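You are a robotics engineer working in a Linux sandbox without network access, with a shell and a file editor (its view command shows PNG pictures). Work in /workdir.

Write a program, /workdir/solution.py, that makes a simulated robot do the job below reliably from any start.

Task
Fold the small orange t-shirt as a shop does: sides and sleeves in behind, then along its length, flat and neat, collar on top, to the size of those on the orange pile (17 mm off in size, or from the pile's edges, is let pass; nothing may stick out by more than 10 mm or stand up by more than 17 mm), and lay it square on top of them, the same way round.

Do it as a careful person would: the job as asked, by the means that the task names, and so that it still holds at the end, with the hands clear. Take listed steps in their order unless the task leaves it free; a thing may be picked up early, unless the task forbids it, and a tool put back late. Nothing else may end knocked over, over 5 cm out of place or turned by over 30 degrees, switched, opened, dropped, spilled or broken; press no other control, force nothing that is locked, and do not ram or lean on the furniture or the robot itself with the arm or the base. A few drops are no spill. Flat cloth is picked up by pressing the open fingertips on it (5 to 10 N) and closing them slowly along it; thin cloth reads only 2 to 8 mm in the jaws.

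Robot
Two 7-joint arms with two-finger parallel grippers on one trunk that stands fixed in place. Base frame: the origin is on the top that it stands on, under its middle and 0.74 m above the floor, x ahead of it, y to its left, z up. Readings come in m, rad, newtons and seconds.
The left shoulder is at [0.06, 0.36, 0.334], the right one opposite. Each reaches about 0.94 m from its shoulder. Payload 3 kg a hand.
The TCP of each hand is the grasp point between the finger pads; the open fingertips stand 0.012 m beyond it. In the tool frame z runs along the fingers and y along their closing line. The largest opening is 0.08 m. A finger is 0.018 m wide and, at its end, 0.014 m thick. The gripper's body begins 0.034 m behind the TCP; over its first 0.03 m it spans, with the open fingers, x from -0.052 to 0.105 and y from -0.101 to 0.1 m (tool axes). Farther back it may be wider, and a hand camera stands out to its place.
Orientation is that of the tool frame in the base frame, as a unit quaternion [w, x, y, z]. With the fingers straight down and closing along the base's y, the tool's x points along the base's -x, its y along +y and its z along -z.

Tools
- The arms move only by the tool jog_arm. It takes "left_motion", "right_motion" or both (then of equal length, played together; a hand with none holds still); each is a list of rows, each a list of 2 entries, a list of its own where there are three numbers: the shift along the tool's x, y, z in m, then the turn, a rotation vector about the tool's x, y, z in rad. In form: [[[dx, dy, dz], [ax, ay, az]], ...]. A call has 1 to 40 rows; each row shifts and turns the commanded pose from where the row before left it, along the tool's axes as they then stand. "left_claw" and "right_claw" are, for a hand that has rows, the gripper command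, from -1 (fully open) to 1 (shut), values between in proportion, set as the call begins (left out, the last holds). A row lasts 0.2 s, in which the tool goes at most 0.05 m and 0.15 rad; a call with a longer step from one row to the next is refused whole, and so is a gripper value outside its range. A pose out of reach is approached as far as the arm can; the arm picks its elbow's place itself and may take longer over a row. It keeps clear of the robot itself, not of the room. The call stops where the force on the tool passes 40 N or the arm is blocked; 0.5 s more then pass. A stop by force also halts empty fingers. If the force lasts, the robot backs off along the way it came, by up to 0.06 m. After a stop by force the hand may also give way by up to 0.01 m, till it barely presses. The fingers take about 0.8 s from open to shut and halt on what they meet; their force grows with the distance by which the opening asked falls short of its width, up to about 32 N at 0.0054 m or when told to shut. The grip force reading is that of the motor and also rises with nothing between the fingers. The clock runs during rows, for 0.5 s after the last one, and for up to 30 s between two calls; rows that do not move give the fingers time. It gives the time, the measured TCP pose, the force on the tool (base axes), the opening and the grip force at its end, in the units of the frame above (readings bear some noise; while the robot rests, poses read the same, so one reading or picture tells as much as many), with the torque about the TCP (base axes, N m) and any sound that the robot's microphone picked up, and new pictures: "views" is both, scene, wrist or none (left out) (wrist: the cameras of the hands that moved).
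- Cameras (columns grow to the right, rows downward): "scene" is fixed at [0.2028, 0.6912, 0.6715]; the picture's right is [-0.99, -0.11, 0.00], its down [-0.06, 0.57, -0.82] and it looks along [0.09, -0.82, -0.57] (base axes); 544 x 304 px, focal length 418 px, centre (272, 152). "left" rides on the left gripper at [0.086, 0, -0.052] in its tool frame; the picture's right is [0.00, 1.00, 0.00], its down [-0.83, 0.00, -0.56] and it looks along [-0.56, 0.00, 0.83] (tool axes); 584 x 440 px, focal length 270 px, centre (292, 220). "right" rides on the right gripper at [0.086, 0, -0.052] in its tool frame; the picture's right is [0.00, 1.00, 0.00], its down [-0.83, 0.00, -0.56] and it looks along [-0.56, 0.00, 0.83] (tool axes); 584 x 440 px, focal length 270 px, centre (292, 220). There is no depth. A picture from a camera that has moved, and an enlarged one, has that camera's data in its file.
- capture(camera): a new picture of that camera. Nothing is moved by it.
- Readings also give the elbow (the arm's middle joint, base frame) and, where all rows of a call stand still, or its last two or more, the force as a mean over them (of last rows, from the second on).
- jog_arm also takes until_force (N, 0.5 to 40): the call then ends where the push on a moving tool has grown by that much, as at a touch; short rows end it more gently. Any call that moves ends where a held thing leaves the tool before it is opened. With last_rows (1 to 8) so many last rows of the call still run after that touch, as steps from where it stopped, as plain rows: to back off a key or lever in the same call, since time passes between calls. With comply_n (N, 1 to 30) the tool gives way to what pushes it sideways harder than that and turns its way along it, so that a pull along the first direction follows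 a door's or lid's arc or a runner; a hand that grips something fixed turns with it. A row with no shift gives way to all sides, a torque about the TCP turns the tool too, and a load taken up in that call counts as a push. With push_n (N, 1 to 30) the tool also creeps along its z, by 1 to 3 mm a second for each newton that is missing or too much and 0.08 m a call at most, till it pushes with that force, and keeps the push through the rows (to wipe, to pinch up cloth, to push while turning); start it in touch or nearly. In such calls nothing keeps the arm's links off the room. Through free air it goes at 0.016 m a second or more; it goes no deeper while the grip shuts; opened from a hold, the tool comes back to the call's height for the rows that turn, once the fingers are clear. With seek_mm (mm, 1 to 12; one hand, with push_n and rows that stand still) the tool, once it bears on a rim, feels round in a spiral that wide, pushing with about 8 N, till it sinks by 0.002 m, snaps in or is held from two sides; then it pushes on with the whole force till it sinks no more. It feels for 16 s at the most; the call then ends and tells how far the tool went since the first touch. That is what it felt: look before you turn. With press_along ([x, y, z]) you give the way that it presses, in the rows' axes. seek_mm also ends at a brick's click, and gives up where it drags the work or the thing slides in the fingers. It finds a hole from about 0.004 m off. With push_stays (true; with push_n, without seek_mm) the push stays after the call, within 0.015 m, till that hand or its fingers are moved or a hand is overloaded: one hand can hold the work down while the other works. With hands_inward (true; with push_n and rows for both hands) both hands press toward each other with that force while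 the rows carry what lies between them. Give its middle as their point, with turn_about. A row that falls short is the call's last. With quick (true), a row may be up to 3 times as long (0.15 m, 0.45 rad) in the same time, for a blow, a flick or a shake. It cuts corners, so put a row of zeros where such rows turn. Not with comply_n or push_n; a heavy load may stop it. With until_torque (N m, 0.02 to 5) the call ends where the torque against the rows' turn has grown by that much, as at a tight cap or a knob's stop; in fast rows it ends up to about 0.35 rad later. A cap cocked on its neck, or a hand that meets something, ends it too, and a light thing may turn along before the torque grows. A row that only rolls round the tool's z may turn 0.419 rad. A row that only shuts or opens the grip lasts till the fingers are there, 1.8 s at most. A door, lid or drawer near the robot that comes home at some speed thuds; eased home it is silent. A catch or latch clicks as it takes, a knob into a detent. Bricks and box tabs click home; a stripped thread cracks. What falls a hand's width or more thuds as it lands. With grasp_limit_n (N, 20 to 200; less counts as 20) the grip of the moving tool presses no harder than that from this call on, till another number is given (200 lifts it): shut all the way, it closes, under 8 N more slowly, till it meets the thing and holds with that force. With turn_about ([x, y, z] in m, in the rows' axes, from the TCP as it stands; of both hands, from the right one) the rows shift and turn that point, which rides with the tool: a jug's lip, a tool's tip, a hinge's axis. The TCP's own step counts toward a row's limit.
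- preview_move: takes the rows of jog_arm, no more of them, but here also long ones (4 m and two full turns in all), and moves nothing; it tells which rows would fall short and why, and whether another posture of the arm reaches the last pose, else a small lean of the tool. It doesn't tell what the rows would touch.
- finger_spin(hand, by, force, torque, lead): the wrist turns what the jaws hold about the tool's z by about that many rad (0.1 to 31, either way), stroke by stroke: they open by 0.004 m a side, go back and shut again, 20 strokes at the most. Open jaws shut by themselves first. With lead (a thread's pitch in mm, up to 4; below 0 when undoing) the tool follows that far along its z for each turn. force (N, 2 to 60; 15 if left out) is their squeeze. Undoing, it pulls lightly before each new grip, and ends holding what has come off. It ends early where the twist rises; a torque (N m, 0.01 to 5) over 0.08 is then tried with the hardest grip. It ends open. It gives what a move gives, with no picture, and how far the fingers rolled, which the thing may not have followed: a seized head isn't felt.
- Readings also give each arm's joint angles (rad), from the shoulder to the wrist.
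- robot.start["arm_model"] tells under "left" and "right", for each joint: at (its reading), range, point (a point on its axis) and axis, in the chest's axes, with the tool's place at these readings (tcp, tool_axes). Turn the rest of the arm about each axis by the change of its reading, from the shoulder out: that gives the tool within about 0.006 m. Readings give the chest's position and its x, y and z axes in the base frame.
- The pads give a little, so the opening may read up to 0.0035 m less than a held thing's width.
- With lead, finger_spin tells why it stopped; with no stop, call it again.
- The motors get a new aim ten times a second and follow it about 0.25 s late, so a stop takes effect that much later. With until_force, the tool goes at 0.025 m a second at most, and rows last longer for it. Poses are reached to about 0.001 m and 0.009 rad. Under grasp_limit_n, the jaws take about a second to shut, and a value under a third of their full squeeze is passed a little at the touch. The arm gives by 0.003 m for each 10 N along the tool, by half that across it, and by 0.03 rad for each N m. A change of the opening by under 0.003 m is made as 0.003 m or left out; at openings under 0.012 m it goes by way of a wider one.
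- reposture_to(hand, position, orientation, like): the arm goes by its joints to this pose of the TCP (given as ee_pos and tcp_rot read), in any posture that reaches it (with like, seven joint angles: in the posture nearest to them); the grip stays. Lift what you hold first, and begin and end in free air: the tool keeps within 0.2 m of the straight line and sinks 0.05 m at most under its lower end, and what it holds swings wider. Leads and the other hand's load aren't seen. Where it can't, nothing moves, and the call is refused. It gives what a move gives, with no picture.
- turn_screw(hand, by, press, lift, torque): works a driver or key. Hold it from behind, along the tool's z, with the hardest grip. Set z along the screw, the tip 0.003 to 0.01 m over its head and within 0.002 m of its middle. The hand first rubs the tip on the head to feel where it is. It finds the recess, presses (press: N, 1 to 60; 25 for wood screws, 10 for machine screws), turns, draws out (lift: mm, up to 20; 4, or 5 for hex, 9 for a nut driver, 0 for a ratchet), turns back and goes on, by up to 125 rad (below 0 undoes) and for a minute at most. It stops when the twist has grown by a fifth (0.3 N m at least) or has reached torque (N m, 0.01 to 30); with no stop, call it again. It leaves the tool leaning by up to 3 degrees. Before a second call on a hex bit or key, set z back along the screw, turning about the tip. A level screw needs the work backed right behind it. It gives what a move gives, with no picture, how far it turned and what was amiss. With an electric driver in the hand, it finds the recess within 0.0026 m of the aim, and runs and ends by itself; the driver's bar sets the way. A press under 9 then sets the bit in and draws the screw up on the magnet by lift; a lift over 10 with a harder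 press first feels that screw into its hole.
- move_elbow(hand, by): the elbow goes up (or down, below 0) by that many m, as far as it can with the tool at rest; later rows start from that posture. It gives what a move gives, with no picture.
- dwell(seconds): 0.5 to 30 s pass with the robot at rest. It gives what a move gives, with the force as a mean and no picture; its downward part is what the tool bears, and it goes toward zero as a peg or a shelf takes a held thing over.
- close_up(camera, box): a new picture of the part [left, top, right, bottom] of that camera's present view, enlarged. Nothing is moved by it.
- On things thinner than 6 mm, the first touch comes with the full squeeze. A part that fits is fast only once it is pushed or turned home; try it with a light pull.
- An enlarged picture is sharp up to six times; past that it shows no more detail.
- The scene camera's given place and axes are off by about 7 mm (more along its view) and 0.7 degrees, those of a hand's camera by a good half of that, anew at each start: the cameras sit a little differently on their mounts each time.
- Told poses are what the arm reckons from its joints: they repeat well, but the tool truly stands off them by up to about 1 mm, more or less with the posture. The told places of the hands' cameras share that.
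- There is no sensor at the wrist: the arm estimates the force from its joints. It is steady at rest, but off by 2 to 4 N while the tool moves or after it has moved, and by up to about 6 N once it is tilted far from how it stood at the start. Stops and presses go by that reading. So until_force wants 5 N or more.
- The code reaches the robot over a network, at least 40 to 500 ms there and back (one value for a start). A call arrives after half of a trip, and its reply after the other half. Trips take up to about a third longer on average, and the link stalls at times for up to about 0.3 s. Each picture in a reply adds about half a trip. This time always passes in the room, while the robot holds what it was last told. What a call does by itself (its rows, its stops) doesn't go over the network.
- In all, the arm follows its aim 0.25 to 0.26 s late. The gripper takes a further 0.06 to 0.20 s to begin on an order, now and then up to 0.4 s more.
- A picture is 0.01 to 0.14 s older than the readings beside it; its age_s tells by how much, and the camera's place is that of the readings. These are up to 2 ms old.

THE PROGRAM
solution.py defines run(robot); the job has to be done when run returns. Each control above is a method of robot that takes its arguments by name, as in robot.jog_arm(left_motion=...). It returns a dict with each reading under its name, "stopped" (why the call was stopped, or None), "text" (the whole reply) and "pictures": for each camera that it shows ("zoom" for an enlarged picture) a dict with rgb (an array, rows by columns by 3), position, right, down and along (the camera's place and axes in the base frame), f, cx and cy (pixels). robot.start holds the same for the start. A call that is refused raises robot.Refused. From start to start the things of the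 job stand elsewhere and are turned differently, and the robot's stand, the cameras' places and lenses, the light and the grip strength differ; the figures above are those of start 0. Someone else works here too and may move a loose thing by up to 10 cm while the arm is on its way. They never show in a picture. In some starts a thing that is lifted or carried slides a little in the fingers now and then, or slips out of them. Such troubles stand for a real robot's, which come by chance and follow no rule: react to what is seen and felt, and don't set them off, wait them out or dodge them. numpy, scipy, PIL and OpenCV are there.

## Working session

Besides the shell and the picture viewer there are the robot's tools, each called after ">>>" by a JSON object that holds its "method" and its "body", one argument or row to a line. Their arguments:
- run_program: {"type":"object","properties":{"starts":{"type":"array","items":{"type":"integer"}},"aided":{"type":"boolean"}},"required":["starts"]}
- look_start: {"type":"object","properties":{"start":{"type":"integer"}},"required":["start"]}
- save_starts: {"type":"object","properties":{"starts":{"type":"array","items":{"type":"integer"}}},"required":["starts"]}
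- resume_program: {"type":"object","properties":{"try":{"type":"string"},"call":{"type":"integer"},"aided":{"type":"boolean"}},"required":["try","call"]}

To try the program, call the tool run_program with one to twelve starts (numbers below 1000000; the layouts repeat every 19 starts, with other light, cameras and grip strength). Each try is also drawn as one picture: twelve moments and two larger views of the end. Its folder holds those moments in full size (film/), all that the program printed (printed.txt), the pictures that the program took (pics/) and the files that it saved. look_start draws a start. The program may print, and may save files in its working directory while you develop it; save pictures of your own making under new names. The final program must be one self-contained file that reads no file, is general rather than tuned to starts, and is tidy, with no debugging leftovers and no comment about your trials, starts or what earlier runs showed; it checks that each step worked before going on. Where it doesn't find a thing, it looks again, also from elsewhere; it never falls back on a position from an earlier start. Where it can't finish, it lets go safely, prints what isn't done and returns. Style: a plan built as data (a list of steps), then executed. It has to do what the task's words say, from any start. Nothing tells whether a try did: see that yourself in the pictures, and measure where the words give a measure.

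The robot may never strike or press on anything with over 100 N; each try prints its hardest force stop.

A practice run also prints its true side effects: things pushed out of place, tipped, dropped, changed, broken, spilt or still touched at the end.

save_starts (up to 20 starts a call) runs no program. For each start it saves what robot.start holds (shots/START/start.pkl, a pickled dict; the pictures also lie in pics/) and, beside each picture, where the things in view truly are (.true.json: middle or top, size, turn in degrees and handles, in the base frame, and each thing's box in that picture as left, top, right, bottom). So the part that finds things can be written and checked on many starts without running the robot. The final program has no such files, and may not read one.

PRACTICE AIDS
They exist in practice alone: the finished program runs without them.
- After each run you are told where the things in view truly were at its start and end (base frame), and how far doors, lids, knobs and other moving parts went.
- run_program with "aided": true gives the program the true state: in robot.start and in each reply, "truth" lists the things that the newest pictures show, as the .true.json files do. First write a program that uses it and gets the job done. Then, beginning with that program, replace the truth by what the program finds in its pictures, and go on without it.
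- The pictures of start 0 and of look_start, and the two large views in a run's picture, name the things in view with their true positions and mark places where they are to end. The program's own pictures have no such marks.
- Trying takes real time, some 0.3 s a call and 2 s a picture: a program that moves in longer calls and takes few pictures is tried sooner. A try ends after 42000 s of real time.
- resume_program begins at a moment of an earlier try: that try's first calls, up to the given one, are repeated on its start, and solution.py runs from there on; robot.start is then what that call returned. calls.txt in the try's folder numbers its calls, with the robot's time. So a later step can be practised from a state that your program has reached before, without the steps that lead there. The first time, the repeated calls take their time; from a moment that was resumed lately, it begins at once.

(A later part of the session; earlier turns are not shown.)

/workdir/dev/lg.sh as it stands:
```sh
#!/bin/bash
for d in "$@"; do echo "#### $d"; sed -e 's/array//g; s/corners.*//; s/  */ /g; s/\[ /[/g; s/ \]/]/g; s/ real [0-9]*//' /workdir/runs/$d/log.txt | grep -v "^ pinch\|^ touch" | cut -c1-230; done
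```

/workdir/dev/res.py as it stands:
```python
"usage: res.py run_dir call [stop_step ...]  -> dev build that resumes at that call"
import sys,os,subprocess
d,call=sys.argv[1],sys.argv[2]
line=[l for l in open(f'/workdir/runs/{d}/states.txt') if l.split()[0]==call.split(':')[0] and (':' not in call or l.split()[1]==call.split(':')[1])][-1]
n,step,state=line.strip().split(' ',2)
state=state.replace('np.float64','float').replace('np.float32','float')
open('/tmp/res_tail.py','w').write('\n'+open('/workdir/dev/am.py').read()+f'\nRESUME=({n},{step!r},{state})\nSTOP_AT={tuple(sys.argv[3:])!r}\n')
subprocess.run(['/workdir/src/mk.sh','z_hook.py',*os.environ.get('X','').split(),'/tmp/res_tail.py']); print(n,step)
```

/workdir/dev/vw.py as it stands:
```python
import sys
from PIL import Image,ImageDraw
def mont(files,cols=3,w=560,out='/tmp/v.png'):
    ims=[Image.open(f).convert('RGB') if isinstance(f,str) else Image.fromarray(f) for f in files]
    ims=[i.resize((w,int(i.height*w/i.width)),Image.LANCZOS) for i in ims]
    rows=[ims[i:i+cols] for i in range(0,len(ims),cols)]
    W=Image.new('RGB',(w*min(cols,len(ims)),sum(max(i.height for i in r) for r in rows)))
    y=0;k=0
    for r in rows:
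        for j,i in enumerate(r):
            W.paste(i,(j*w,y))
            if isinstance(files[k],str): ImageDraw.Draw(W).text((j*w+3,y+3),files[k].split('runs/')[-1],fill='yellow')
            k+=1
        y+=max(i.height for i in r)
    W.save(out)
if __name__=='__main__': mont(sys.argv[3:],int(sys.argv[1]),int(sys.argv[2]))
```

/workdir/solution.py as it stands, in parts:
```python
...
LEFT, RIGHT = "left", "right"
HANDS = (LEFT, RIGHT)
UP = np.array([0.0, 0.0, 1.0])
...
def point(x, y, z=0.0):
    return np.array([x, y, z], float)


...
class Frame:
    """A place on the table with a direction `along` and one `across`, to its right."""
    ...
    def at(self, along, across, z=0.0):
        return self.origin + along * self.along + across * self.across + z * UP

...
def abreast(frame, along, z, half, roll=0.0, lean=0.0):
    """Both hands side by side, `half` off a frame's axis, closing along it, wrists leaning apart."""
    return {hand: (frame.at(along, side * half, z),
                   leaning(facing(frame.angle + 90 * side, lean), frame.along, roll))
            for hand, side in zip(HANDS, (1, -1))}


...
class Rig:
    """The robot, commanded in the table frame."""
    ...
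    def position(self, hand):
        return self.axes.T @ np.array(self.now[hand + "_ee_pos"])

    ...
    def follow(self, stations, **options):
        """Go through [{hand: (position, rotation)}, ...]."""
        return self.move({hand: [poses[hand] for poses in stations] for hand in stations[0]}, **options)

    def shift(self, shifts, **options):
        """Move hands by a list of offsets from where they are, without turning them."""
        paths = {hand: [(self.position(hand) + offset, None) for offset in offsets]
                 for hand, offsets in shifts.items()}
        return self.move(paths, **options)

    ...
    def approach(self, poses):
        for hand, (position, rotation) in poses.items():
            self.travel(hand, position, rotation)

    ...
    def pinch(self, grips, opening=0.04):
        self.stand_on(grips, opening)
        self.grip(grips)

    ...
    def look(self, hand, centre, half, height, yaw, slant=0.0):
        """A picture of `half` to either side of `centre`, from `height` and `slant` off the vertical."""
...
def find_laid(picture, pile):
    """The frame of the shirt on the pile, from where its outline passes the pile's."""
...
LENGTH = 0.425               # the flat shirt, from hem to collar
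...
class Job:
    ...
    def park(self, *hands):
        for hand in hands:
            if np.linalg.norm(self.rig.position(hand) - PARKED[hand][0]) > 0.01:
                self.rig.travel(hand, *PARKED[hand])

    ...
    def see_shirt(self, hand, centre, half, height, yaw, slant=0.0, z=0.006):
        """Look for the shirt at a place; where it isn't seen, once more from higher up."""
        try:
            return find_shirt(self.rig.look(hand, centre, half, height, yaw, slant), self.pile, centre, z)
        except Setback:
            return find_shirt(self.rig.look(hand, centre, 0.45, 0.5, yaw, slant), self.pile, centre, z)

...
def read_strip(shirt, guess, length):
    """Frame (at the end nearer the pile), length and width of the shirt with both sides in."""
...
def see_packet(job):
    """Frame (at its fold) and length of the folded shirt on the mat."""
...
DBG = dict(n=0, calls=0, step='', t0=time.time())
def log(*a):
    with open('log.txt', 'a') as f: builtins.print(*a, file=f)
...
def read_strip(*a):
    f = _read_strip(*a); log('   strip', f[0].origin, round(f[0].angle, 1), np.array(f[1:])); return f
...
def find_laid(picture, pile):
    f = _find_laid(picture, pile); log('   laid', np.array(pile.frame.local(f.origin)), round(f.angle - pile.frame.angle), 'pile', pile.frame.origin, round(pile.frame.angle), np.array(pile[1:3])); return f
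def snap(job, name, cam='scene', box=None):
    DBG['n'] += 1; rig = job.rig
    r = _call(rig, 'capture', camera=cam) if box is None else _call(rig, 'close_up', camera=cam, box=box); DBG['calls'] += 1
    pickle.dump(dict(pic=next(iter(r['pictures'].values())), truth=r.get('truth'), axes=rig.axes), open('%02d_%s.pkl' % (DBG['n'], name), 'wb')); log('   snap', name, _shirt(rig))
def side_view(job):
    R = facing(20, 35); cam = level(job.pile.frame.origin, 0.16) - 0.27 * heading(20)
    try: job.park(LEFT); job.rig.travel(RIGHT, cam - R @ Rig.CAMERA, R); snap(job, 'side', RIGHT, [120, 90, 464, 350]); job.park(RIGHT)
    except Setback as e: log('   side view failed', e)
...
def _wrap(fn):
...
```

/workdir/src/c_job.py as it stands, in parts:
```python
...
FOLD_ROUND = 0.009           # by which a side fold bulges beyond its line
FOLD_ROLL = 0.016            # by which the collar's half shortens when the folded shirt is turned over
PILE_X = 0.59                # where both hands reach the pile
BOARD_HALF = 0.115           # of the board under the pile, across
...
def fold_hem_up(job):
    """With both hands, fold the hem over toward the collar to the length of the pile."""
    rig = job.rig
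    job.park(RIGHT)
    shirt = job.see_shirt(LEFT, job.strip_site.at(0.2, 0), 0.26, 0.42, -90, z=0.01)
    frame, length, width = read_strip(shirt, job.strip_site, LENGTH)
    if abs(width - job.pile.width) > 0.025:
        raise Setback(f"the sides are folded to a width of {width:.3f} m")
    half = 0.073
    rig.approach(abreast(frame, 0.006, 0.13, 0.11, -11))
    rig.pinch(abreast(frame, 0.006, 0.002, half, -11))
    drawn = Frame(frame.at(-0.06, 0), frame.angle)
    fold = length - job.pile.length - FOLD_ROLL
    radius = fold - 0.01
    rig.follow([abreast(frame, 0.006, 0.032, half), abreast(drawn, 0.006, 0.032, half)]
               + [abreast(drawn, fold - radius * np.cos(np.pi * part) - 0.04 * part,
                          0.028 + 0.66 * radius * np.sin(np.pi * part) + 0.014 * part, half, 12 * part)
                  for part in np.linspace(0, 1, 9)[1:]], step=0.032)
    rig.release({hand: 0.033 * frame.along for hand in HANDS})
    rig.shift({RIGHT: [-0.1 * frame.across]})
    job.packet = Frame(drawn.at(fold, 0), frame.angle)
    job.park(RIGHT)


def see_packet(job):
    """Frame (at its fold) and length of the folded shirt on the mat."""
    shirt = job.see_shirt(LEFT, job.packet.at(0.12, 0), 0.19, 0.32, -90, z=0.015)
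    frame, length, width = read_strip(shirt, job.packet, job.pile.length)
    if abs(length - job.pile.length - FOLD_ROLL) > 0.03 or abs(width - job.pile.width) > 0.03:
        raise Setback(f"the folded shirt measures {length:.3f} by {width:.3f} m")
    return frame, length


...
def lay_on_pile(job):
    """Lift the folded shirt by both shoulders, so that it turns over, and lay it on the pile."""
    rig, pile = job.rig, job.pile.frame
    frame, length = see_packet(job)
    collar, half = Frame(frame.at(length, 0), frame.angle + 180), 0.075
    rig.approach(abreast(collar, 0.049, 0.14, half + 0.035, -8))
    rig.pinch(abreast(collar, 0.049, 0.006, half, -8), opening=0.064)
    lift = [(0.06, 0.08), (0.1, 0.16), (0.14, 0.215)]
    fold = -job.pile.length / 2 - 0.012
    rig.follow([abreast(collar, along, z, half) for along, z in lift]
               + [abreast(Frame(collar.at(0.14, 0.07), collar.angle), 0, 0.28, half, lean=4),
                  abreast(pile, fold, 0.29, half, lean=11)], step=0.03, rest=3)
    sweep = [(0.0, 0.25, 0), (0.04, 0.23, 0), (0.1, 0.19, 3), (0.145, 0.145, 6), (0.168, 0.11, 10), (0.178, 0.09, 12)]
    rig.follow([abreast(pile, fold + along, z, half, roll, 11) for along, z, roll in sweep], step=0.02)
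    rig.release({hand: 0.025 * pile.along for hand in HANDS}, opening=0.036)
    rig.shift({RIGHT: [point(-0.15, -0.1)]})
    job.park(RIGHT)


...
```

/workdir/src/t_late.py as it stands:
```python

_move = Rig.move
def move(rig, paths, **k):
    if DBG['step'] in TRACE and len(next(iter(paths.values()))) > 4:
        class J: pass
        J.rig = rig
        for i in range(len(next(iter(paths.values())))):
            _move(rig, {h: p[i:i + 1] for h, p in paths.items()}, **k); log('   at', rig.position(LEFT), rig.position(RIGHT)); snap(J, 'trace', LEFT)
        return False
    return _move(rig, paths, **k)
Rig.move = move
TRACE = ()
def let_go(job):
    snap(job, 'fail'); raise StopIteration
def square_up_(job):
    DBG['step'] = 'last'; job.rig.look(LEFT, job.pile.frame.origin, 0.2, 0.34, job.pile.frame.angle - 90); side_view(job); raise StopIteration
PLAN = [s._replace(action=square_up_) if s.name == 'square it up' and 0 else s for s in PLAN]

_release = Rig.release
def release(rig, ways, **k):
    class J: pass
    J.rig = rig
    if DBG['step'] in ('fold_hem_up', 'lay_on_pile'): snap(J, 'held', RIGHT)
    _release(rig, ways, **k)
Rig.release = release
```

View /tmp/v.png

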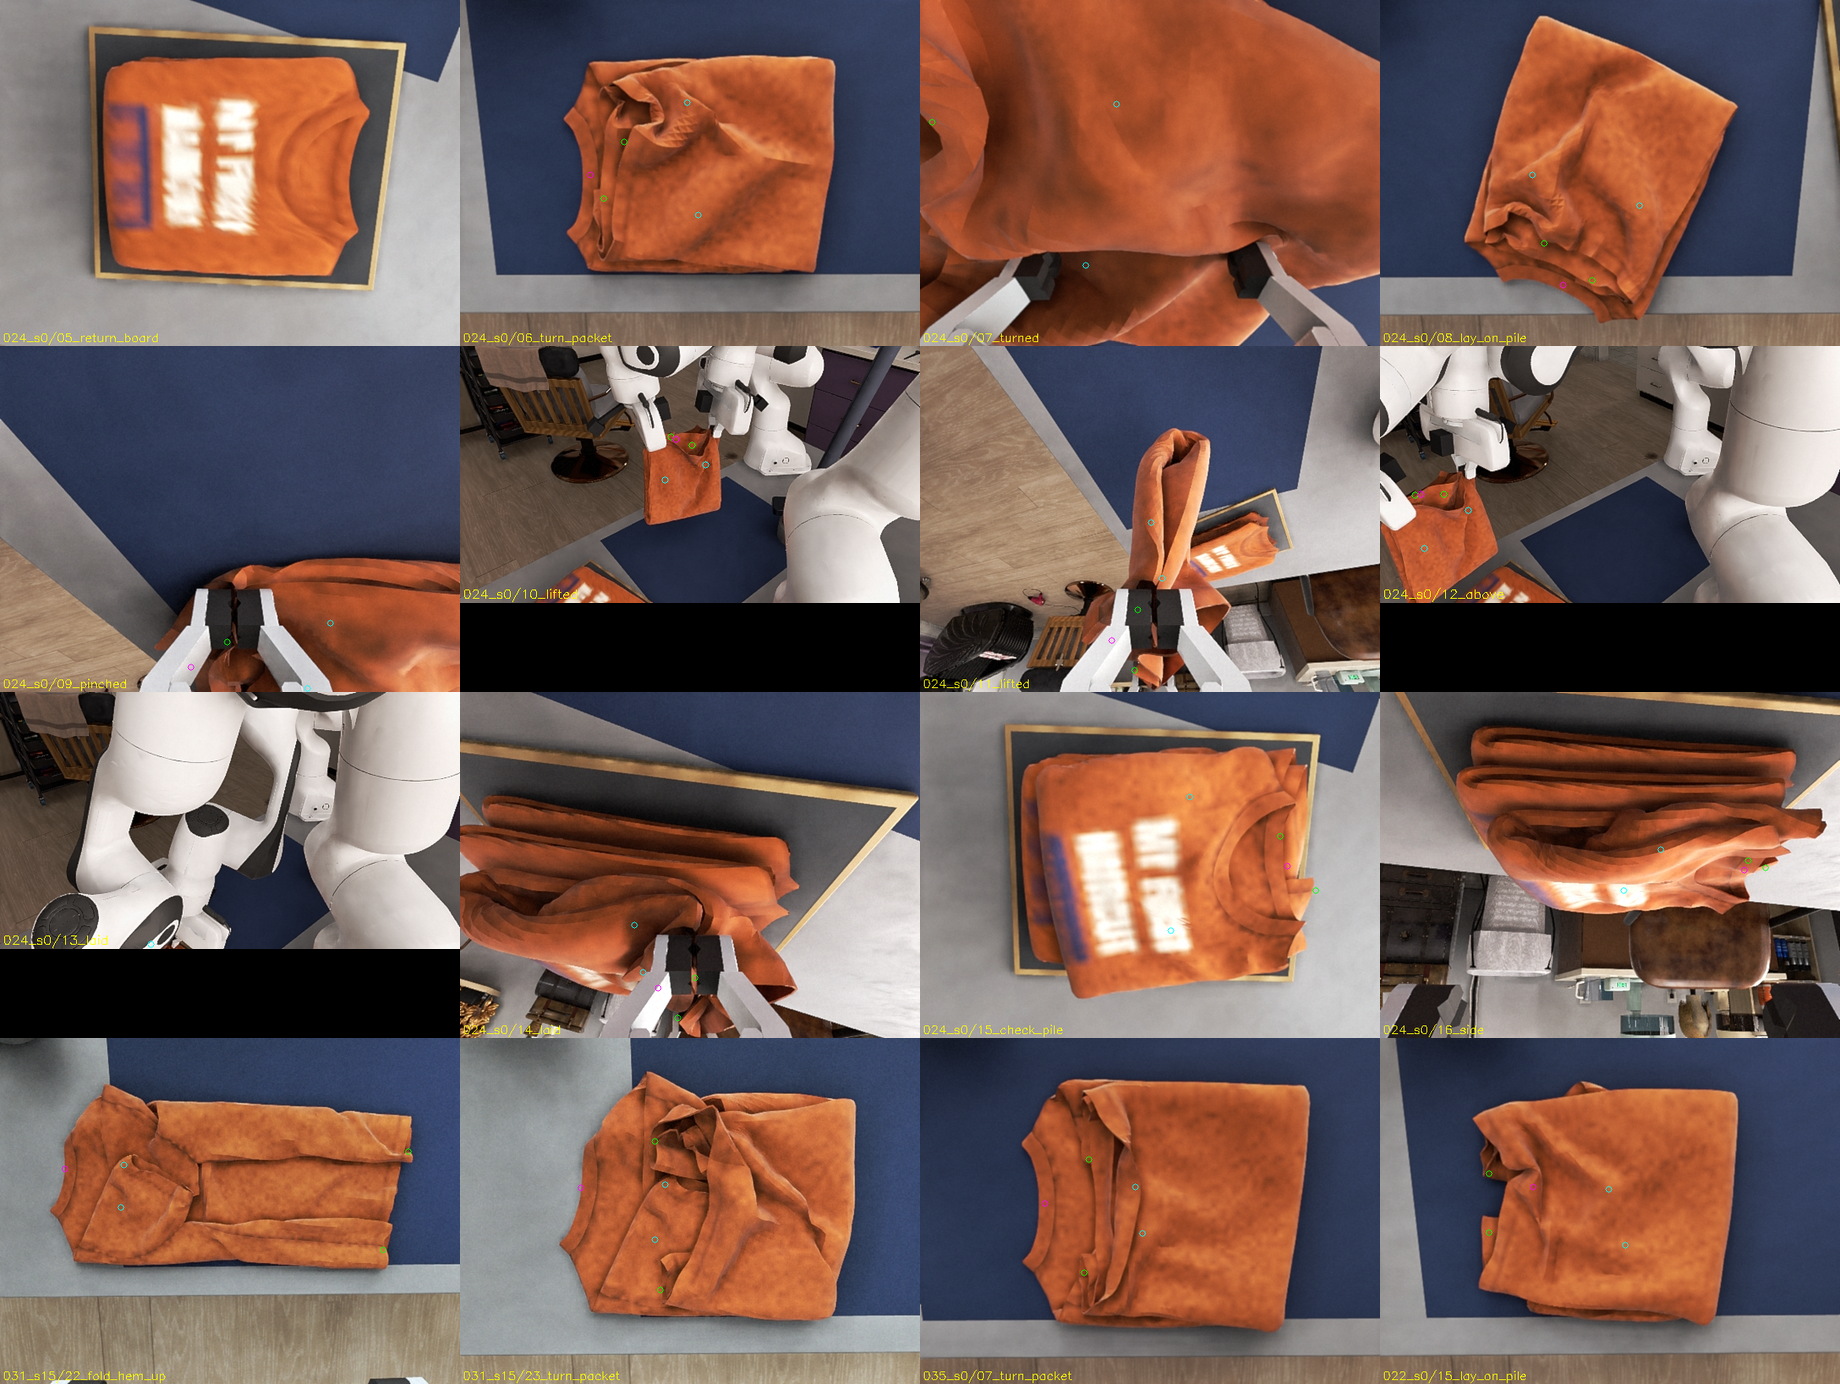

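```bash
cd /workdir/runs; grep -h "top 0" 024_start0/log.txt 035_start0/log.txt | sed 's/corners.*//' ; grep -A22 "^def lay_on_pile" 024_start0/solution.py | head -40; grep -A22 "^def fold_hem_up" 035_start0/solution.py | head -24; python3 ../dev/v2.py 2 800 o 0.27 -0.23 0.25 0.01 038_start0/01*.pkl 035_start0/*fold_hem_up.pkl
```

```text
   pic 01_take_free_side open 0.77 top 0.031 
   pic 02_fold_hem_up open 0.52 top 0.031 
   pic 03_return_board open 0.28 top 0.048 
   pic 04_return_board open 0.28 top 0.048 
   pic 05_return_board open 0.28 top 0.048 
   pic 06_turn_packet open 0.28 top 0.048 
   snap turned open 0.28 top 0.041 
   pic 08_lay_on_pile open 0.28 top 0.042 
   snap pinched open 0.26 top 0.040 
   snap lifted open 0.11 top 0.309 
   snap lifted open 0.10 top 0.309 
   snap above open 0.09 top 0.311 
   snap laid open 0.22 top 0.098 
   snap laid open 0.22 top 0.098 
   pic 15_check_pile open 0.26 top 0.092 
   snap side open 0.26 top 0.092 
   pic 01_make_room open 0.77 top 0.031 
   pic 02_make_room open 0.77 top 0.031 
   pic 03_take_fold_line open 0.77 top 0.031 
   pic 04_take_fold_line open 0.76 top 0.028 
   pic 05_check_flat open 0.77 top 0.023 
   pic 06_fold_hem_up open 0.58 top 0.028 
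   pic 07_turn_packet open 0.33 top 0.045 
   pic 08_fetch_board open 0.33 top 0.037 
   pic 09_fetch_board open 0.33 top 0.037 
   pic 10_fetch_board open 0.33 top 0.037 
   pic 11_lay_on_pile open 0.33 top 0.037 
   snap fail open 0.23 top 0.103 
def lay_on_pile(job):
    """Lift the folded shirt by its fold, so that it turns over, and lay it on the pile."""
    rig, pile = job.rig, job.pile
    shirt = job.see_shirt(LEFT, job.packet.at(0.11, 0), 0.19, 0.32, -90, z=0.018)
    frame, length, width = read_strip(shirt, job.packet, job.pile.length)
    print(f"The folded shirt measures {length:.3f} by {width:.3f} m.")
    rotation = facing(frame.angle - 270)
    rig.travel(LEFT, frame.at(0.01, 0, 0.13), rotation)
    rig.pinch({LEFT: (frame.at(0.01, 0, 0.006), rotation)}, opening=0.056)
    over = facing(pile.frame.angle - 90)
    collar = pile.length / 2
    rig.move({LEFT: [(frame.at(0.04, 0, 0.1), None), (frame.at(0.16, 0, 0.24), None),
                     (frame.at(0.16, 0, 0.33), None), (pile.frame.at(collar + 0.02, 0, 0.33), over)]},
             step=0.035, rest=2)
    sweep = [(collar + 0.02, 0.27), (collar - 0.03, 0.24), (collar - 0.11, 0.18), (collar - 0.17, 0.125),
             (0.02 - collar, 0.08)]
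    rig.move({LEFT: [(pile.frame.at(along, 0, z), over) for along, z in sweep]}, step=0.022)
    rig.release({LEFT: -0.02 * pile.frame.along}, opening=0.05)


def check_pile(job):
    frame = job.pile.frame
    job.rig.look(LEFT, frame.origin, 0.2, 0.36, frame.angle - 90)
--
def lay_on_pile(job):
    rig, pile = job.rig, job.pile
    shirt = job.see_shirt(LEFT, job.packet.at(0.11, 0), 0.19, 0.32, -90, z=0.015)
    frame, length, width = read_strip(shirt, job.packet, job.pile.length)
    half = V['half']
    hands = {LEFT: -1, RIGHT: 1}
    def grips(frame, along, z, flip=1, roll=0, leans=(8, 12)):
        return {hand: (frame.at(along, flip * side * half, z), leaning(facing(frame.angle + 90 * side * flip, lean), frame.along, roll)) for (hand, side), lean in zip(hands.items(), leans)}
    def go(poses, **k): rig.move({hand: [pose[hand] for pose in poses] for hand in HANDS}, **k)
    at = length - 0.035 if V['mode'] == 'collar' else 0.008
    roll = V['roll'] if V['mode'] == 'collar' else -V['roll']
    up = grips(frame, at, 0.14, 1, roll)
    for hand in HANDS: rig.travel(hand, up[hand][0] + 0.03 * hands[hand] * frame.across, up[hand][1])
    rig.pinch(grips(frame, at, 0.006, 1, roll), opening=V['opening'])
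    snap(job, 'pinched', 'right')
    P = pile.frame; end = pile.length / 2 + 0.005
def fold_hem_up(job):
    """With both hands, fold the hem over toward the collar to the length of the pile."""
    rig = job.rig
    job.park(RIGHT)
    shirt = job.see_shirt(LEFT, job.strip_site.at(0.2, 0), 0.26, 0.42, -90, z=0.01)
    frame, length, width = read_strip(shirt, job.strip_site, LENGTH)
    if abs(width - job.pile.width) > 0.025:
        raise Setback(f"the sides are folded to a width of {width:.3f} m")
    leans = (11, 22)
    rig.approach(abreast(frame, 0.004, 0.13, 0.11, leans))
    rig.pinch(abreast(frame, 0.004, 0.003, 0.07, leans))
    fold = length - job.pile.length - FOLD_ROLL
    radius = fold - 0.01
    rig.follow([abreast(frame, fold - radius * np.cos(np.pi * part) - 0.035 * part,
                        0.016 + 0.72 * radius * np.sin(np.pi * part) + 0.026 * part, 0.07, leans)
                for part in np.linspace(0, 1, 9)[1:]], step=0.032)
    rig.release({hand: 0.012 * frame.along for hand in HANDS})
    rig.shift({LEFT: [-0.1 * frame.along - 0.02 * frame.across], RIGHT: [-0.1 * frame.across]})
    job.packet = Frame(frame.at(fold, 0), frame.angle)
    job.park(RIGHT)


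def see_packet(job):
```

View /tmp/v.png

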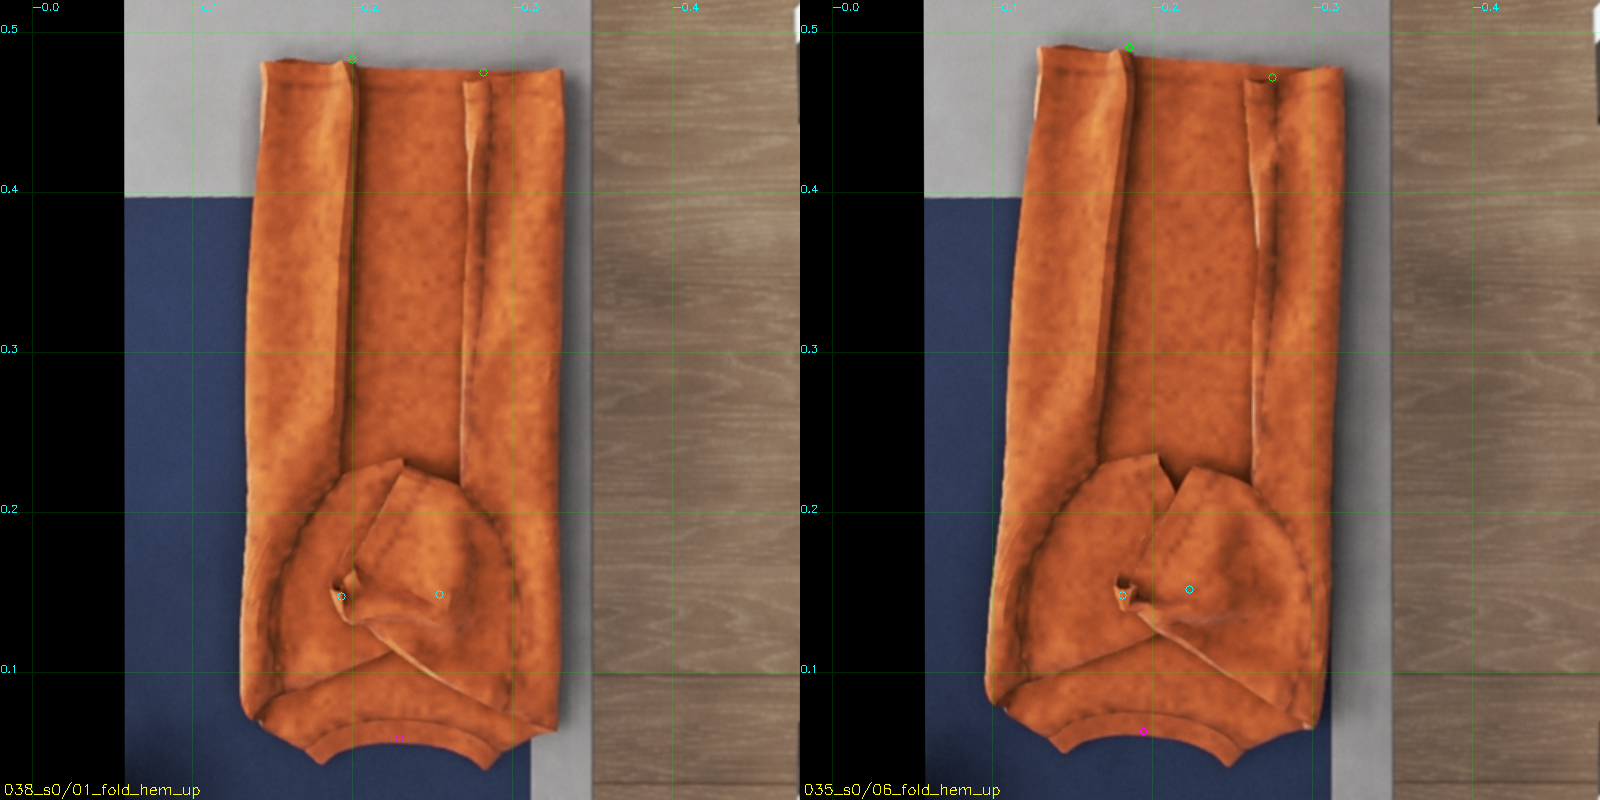

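```bash
cd /workdir; cat > src/t_hem.py <<'E'

def both(job, name):
    for h in HANDS: snap(job, name + h[0], h, [112, 150, 472, 420])
    log('   widths', [job.rig.now[h + '_grip_width'] for h in HANDS], job.rig.position(LEFT), job.rig.position(RIGHT))
def fold_hem_up(job):
    rig = job.rig
    job.park(RIGHT)
    shirt = job.see_shirt(LEFT, job.strip_site.at(0.2, 0), 0.26, 0.42, -90, z=0.01)
    frame, length, width = read_strip(shirt, job.strip_site, LENGTH)
    half = P['half']
    rig.approach(abreast(frame, P['inset'], 0.13, 0.11, P['roll0']))
    rig.pinch(abreast(frame, P['inset'], 0.002, half, P['roll0']), opening=P['opening'])
    both(job, 'pinched')
    drawn = Frame(frame.at(-0.06, 0), frame.angle)
    end = length - P['short']
    fold = (end + 0.04) / 2
    arc = [abreast(drawn, end / 2 * (1 - np.cos(np.pi * part)), 0.028 + P['high'] * np.sin(np.pi * part) + (P['zend'] - 0.028) * part, half, P['roll1'] * part) for part in np.linspace(0, 1, 9)[1:]]
    rig.follow([abreast(frame, P['inset'], 0.032, half), abreast(drawn, P['inset'], 0.032, half)] + arc[:4], step=0.032)
    both(job, 'mid')
    rig.follow(arc[4:], step=0.032)
    both(job, 'held')
    rig.holding = set()
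    rig.shift({hand: [0 * UP] for hand in HANDS}, opening=P['open1'], rest=1)
    both(job, 'opened')
    rig.shift({hand: [P['slip'] * frame.along] for hand in HANDS}, step=0.02)
    both(job, 'slipped')
    rig.shift({hand: [0.06 * UP] for hand in HANDS}, step=0.03)
    rig.shift({hand: [0.07 * UP] for hand in HANDS}, opening=0.08)
    rig.shift({RIGHT: [-0.1 * frame.across]})
    job.packet = Frame(drawn.at(fold, 0), frame.angle)
    job.park(RIGHT)
    see_packet(job)
    raise StopIteration
PLAN = [s._replace(action=_wrap(fold_hem_up)) if s.action.__name__ == 'fold_hem_up' else s for s in PLAN]
E
cat > src/p.py <<'E'
P = dict(half=0.075, inset=0.012, opening=0.048, roll0=-6, short=0.085, high=0.12, zend=0.042, roll1=0, open1=0.026, slip=0.035)
E
X="t_late.py t_hem.py p.py" python3 dev/res.py 038_start0 113; python3 -c "import ast;ast.parse(open('solution.py').read())"; cat runs/038_start0/calls.txt | sed -n '108,116p' | cut -c1-150
```

```text
113 fold_hem_up
108 226.1 s jog_arm
109 228.1 s jog_arm
110 233.4 s jog_arm
111 234.8 s jog_arm
112 236.1 s jog_arm
113 237.6 s jog_arm
114 240.2 s reposture_to
115 242.8 s reposture_to
116 242.8 s close_up
```

>>> {"method": "resume_program", "body": {
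  "try": "038_start0",
  "call": 113,
  "aided": true
}}

```text
start 0: the program ran to its end; ended at 276 s after 29 calls; force stops 0; side effects: kt board was pushed out of place; picture: runs/039_start0/film.png
truly, at the start (base frame, m): small orange t-shirt middle [0.178, 0.033, 0.022], its own corners (two of the hem, then the upper outer ends) [[0.227, 0.007, 0.003], [0.171, 0.033, 0.002], [0.208, 0.097, 0.001], [0.114, -0.072, 0.002]], the middle of its top edge [0.122, 0.048, 0.002], 22% lying open; folded orange t-shirt middle [0.448, 0.304, 0.037], turned 57.0 degrees; folded orange t-shirt middle [0.432, 0.303, 0.016], turned 54.0 degrees; shirt board middle [0.441, 0.303, 0.003], turned 55.0 degrees
truly, at the end (base frame, m): small orange t-shirt middle [0.34, 0.008, 0.012], its own corners (two of the hem, then the upper outer ends) [[0.239, -0.045, 0.016], [0.3, -0.101, 0.007], [0.303, 0.018, 0.019], [0.346, -0.026, 0.007]], the middle of its top edge [0.267, -0.074, 0.002], 28% lying open
```

```bash
cd /workdir; dev/lg.sh 039_start0; cd runs/039_start0; python3 ../../dev/v2.py 4 460 0[2-9]*.pkl 1*.pkl
```

```text
#### 039_start0
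STEP fold_hem_up call 113 t=238
 pic 01_fold_hem_up open 0.56 top 0.027 
 strip [0.476 -0.235 0.] 179.6 [0.43 0.194]
 snap pinchedl open 0.52 top 0.028 
 snap pinchedr open 0.52 top 0.028 
 widths [0.0065, 0.007] [0.465 -0.16 0.016] [0.463 -0.309 0.016]
 snap midl open 0.35 top 0.163 
 snap midr open 0.35 top 0.163 
 widths [0.0065, 0.006] [0.363 -0.159 0.152] [0.363 -0.309 0.151]
 snap heldl open 0.28 top 0.054 
 snap heldr open 0.28 top 0.054 
 widths [0.0065, 0.006] [0.192 -0.158 0.042] [0.191 -0.308 0.041]
 snap openedl open 0.28 top 0.054 
 snap openedr open 0.28 top 0.054 
 widths [0.0255, 0.026] [0.192 -0.159 0.042] [0.191 -0.308 0.041]
 snap slippedl open 0.28 top 0.040 
 snap slippedr open 0.28 top 0.040 
 widths [0.0255, 0.026] [0.156 -0.158 0.042] [0.157 -0.308 0.041]
 pic 12_fold_hem_up open 0.28 top 0.040 
 strip [0.341 -0.235 0.] 181.9 [0.216 0.196]
STOPPED
END
```

View /tmp/v.png

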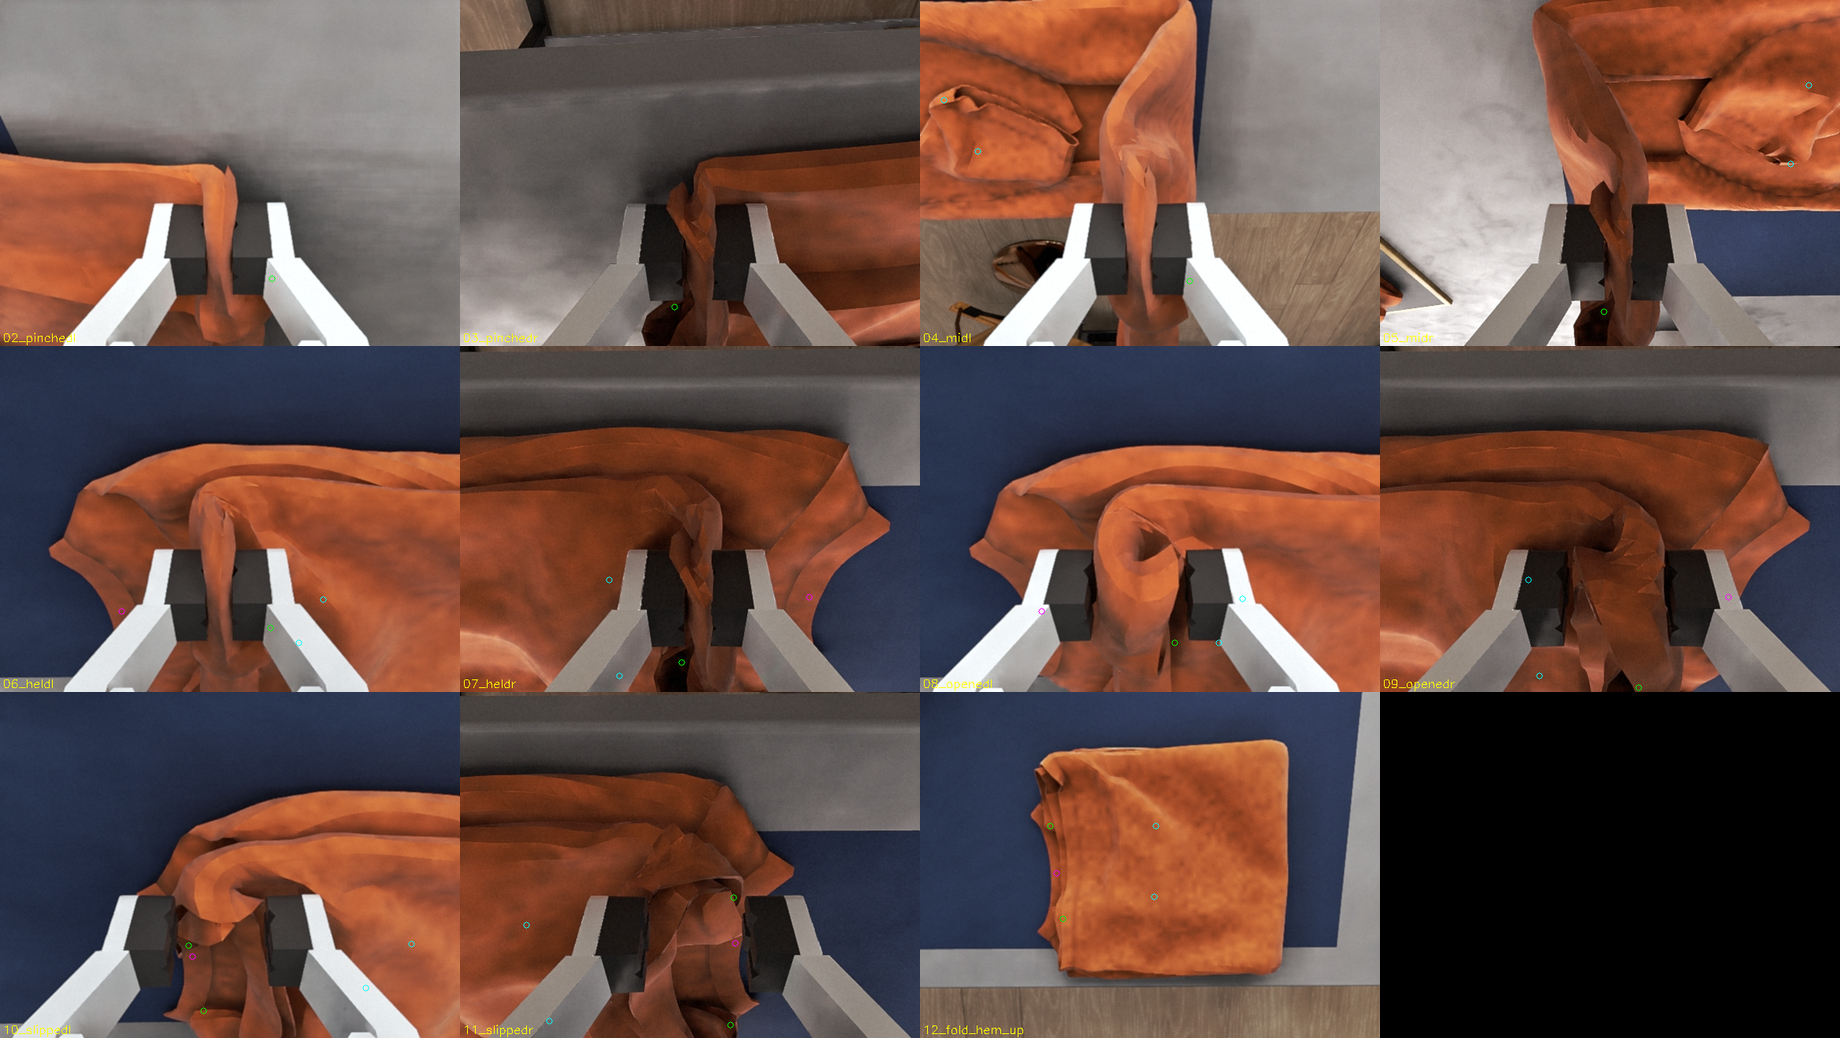

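```bash
cd /workdir; python3 - <<'E'
import re
s=open('src/c_job.py').read()
a=s.index('    half = 0.073\n'); b=s.index('    rig.shift({RIGHT: [-0.1 * frame.across]})\n    job.packet')
s=s[:a]+'''    rig.approach(abreast(frame, 0.012, 0.13, 0.11, -6))
    rig.pinch(abreast(frame, 0.012, 0.002, HALF_GRIP, -6), opening=0.048)
    drawn, end = Frame(frame.at(-0.06, 0), frame.angle), length - 0.1
    rig.follow([abreast(frame, 0.012, 0.032, HALF_GRIP), abreast(drawn, 0.012, 0.032, HALF_GRIP)]
               + [abreast(drawn, end / 2 * (1 - np.cos(np.pi * part)), 0.028 + 0.12 * np.sin(np.pi * part) + 0.014 * part,
                          HALF_GRIP) for part in np.linspace(0, 1, 9)[1:]], step=0.032)
    rig.release({hand: 0.042 * frame.along for hand in HANDS})
'''+s[b:]
s=s.replace("job.packet = Frame(drawn.at(fold, 0), frame.angle)","job.packet = Frame(drawn.at(length - job.pile.length, 0), frame.angle)")
s=s.replace("FOLD_ROLL = 0.016            # by which the collar's half shortens when the folded shirt is turned over\n","HALF_GRIP = 0.076            # from the folded shirt's middle to each of the hands that hold one end\n")
s=s.replace("abs(length - job.pile.length - FOLD_ROLL) > 0.03","abs(length - job.pile.length) > 0.03")
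a=s.index('    collar, half = Frame(frame.at(length, 0)'); b=s.index('    rig.shift({RIGHT: [point(-0.15, -0.1)]})')
s=s[:a]+'''    collar, half = Frame(frame.at(length, 0), frame.angle + 180), HALF_GRIP
    rig.approach(abreast(collar, 0.031, 0.14, half + 0.035, -7))
    rig.pinch(abreast(collar, 0.031, 0.006, half, -7), opening=0.054)
    lift = [(0.045, 0.08), (0.085, 0.16), (0.13, 0.22)]
    fold = -job.pile.length / 2 - 0.012
    rig.follow([abreast(collar, along, z, half) for along, z in lift]
               + [abreast(Frame(collar.at(0.14, 0.07), collar.angle), 0, 0.28, half, lean=4),
                  abreast(pile, fold, 0.29, half, lean=11)], step=0.03, rest=3)
    sweep = [(0.0, 0.25), (0.04, 0.23), (0.1, 0.19), (0.142, 0.145), (0.163, 0.11), (0.172, 0.09)]
    rig.follow([abreast(pile, fold + along, z, half, lean=11) for along, z in sweep], step=0.02)
    rig.release({hand: 0.045 * pile.along for hand in HANDS}, opening=0.034)
'''+s[b:]
open('src/c_job.py','w').write(s)
E
cat > src/t_late.py <<'E'

def both(job, name):
    for h in HANDS: snap(job, name + h[0], h, [112, 150, 472, 420])
    log('   widths', [job.rig.now[h + '_grip_width'] for h in HANDS], job.rig.position(LEFT), job.rig.position(RIGHT))
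def let_go(job):
    snap(job, 'fail'); raise StopIteration
def square_up_(job):
    DBG['step'] = 'last'; find_laid(job.rig.look(LEFT, job.pile.frame.origin, 0.2, 0.34, job.pile.frame.angle - 90), job.pile); side_view(job); raise StopIteration
PLAN = [s._replace(action=square_up_) if s.name == 'square it up' else s for s in PLAN]
class J: pass
WATCH = ('lay_on_pile',)
_shift, _grip = Rig.shift, Rig.grip
def release(rig, ways, opening=0.026):
    J.rig = rig; see = (lambda n: both(J, n)) if DBG['step'] in WATCH else (lambda n: None)
    see('held'); rig.holding -= set(ways)
    rig.shift({hand: [0 * UP] for hand in ways}, opening=opening, rest=1)
    rig.shift({hand: [way] for hand, way in ways.items()}, step=0.03); see('slipped')
    rig.shift({hand: [0.06 * UP] for hand in ways}, step=0.03)
    rig.shift({hand: [0.07 * UP] for hand in ways}, opening=0.08)
Rig.release = release
def grip(rig, *a, **k):
    _grip(rig, *a, **k); J.rig = rig
    if DBG['step'] in WATCH: both(J, 'pinched')
Rig.grip = grip
E
X="t_late.py" python3 dev/res.py 038_start0 113; python3 -c "import ast;ast.parse(open('solution.py').read())"
```

```text
113 fold_hem_up
```

>>> {"method": "resume_program", "body": {
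  "try": "038_start0",
  "call": 113,
  "aided": true
}}

```text
start 0: the program ran to its end; ended at 359 s after 64 calls; force stops 0; side effects: kt board was pushed out of place; picture: runs/040_start0/film.png
truly, at the start (base frame, m): small orange t-shirt middle [0.178, 0.033, 0.022], its own corners (two of the hem, then the upper outer ends) [[0.227, 0.007, 0.003], [0.171, 0.033, 0.002], [0.208, 0.097, 0.001], [0.114, -0.072, 0.002]], the middle of its top edge [0.122, 0.048, 0.002], 22% lying open; folded orange t-shirt middle [0.448, 0.304, 0.037], turned 57.0 degrees; folded orange t-shirt middle [0.432, 0.303, 0.016], turned 54.0 degrees; shirt board middle [0.441, 0.303, 0.003], turned 55.0 degrees
truly, at the end (base frame, m): small orange t-shirt middle [0.554, 0.337, 0.052], its own corners (two of the hem, then the upper outer ends) [[0.445, 0.302, 0.079], [0.443, 0.426, 0.059], [0.553, 0.336, 0.089], [0.638, 0.235, 0.001]], the middle of its top edge [0.595, 0.426, 0.047], 36% lying open; folded orange t-shirt middle [0.488, 0.349, 0.037], turned 63.0 degrees; folded orange t-shirt middle [0.474, 0.347, 0.016], turned 60.0 degrees; shirt board middle [0.481, 0.347, 0.003], turned 62.0 degrees
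```

```bash
cd /workdir; dev/lg.sh 040_start0; cd runs/040_start0; python3 ../../dev/v2.py 4 460 *turn*.pkl *lay_on*.pkl *pinched*.pkl *held*.pkl *slipped*.pkl *last*.pkl *side.pkl
```

```text
#### 040_start0
STEP fold_hem_up call 113 t=238
 pic 01_fold_hem_up open 0.56 top 0.027 
 strip [0.476 -0.235 0.] 179.2 [0.43 0.193]
STEP turn_packet call 129 t=267
 pic 02_turn_packet open 0.30 top 0.034 
 strip [0.35 -0.233 0.] 181.7 [0.224 0.196]
STEP fetch_board call 138 t=284
 pic 03_fetch_board open 0.30 top 0.037 
 pic 04_fetch_board open 0.30 top 0.037 
 pic 05_fetch_board open 0.30 top 0.037 
STEP lay_on_pile call 149 t=307
 pic 06_lay_on_pile open 0.30 top 0.037 
 strip [0.291 -0.104 0.] 257.9 [0.222 0.204]
 snap pinchedl open 0.29 top 0.034 
 snap pinchedr open 0.29 top 0.034 
 widths [0.0045, 0.003] [0.326 -0.307 0.022] [0.178 -0.274 0.022]
 snap heldl open 0.33 top 0.108 
 snap heldr open 0.34 top 0.108 
 widths [0.0043, 0.003] [0.65 -0.037 0.091] [0.506 -0.085 0.09]
 snap slippedl open 0.36 top 0.094 
 snap slippedr open 0.36 top 0.094 
 widths [0.0343, 0.034] [0.635 0.006 0.091] [0.492 -0.043 0.09]
 pic 13_last open 0.36 top 0.094 
 laid [-0.042 0.002] 20 pile [0.594 -0.105 0.] 108 [0.226 0.187]
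 snap side open 0.36 top 0.094 
STOPPED
END
```

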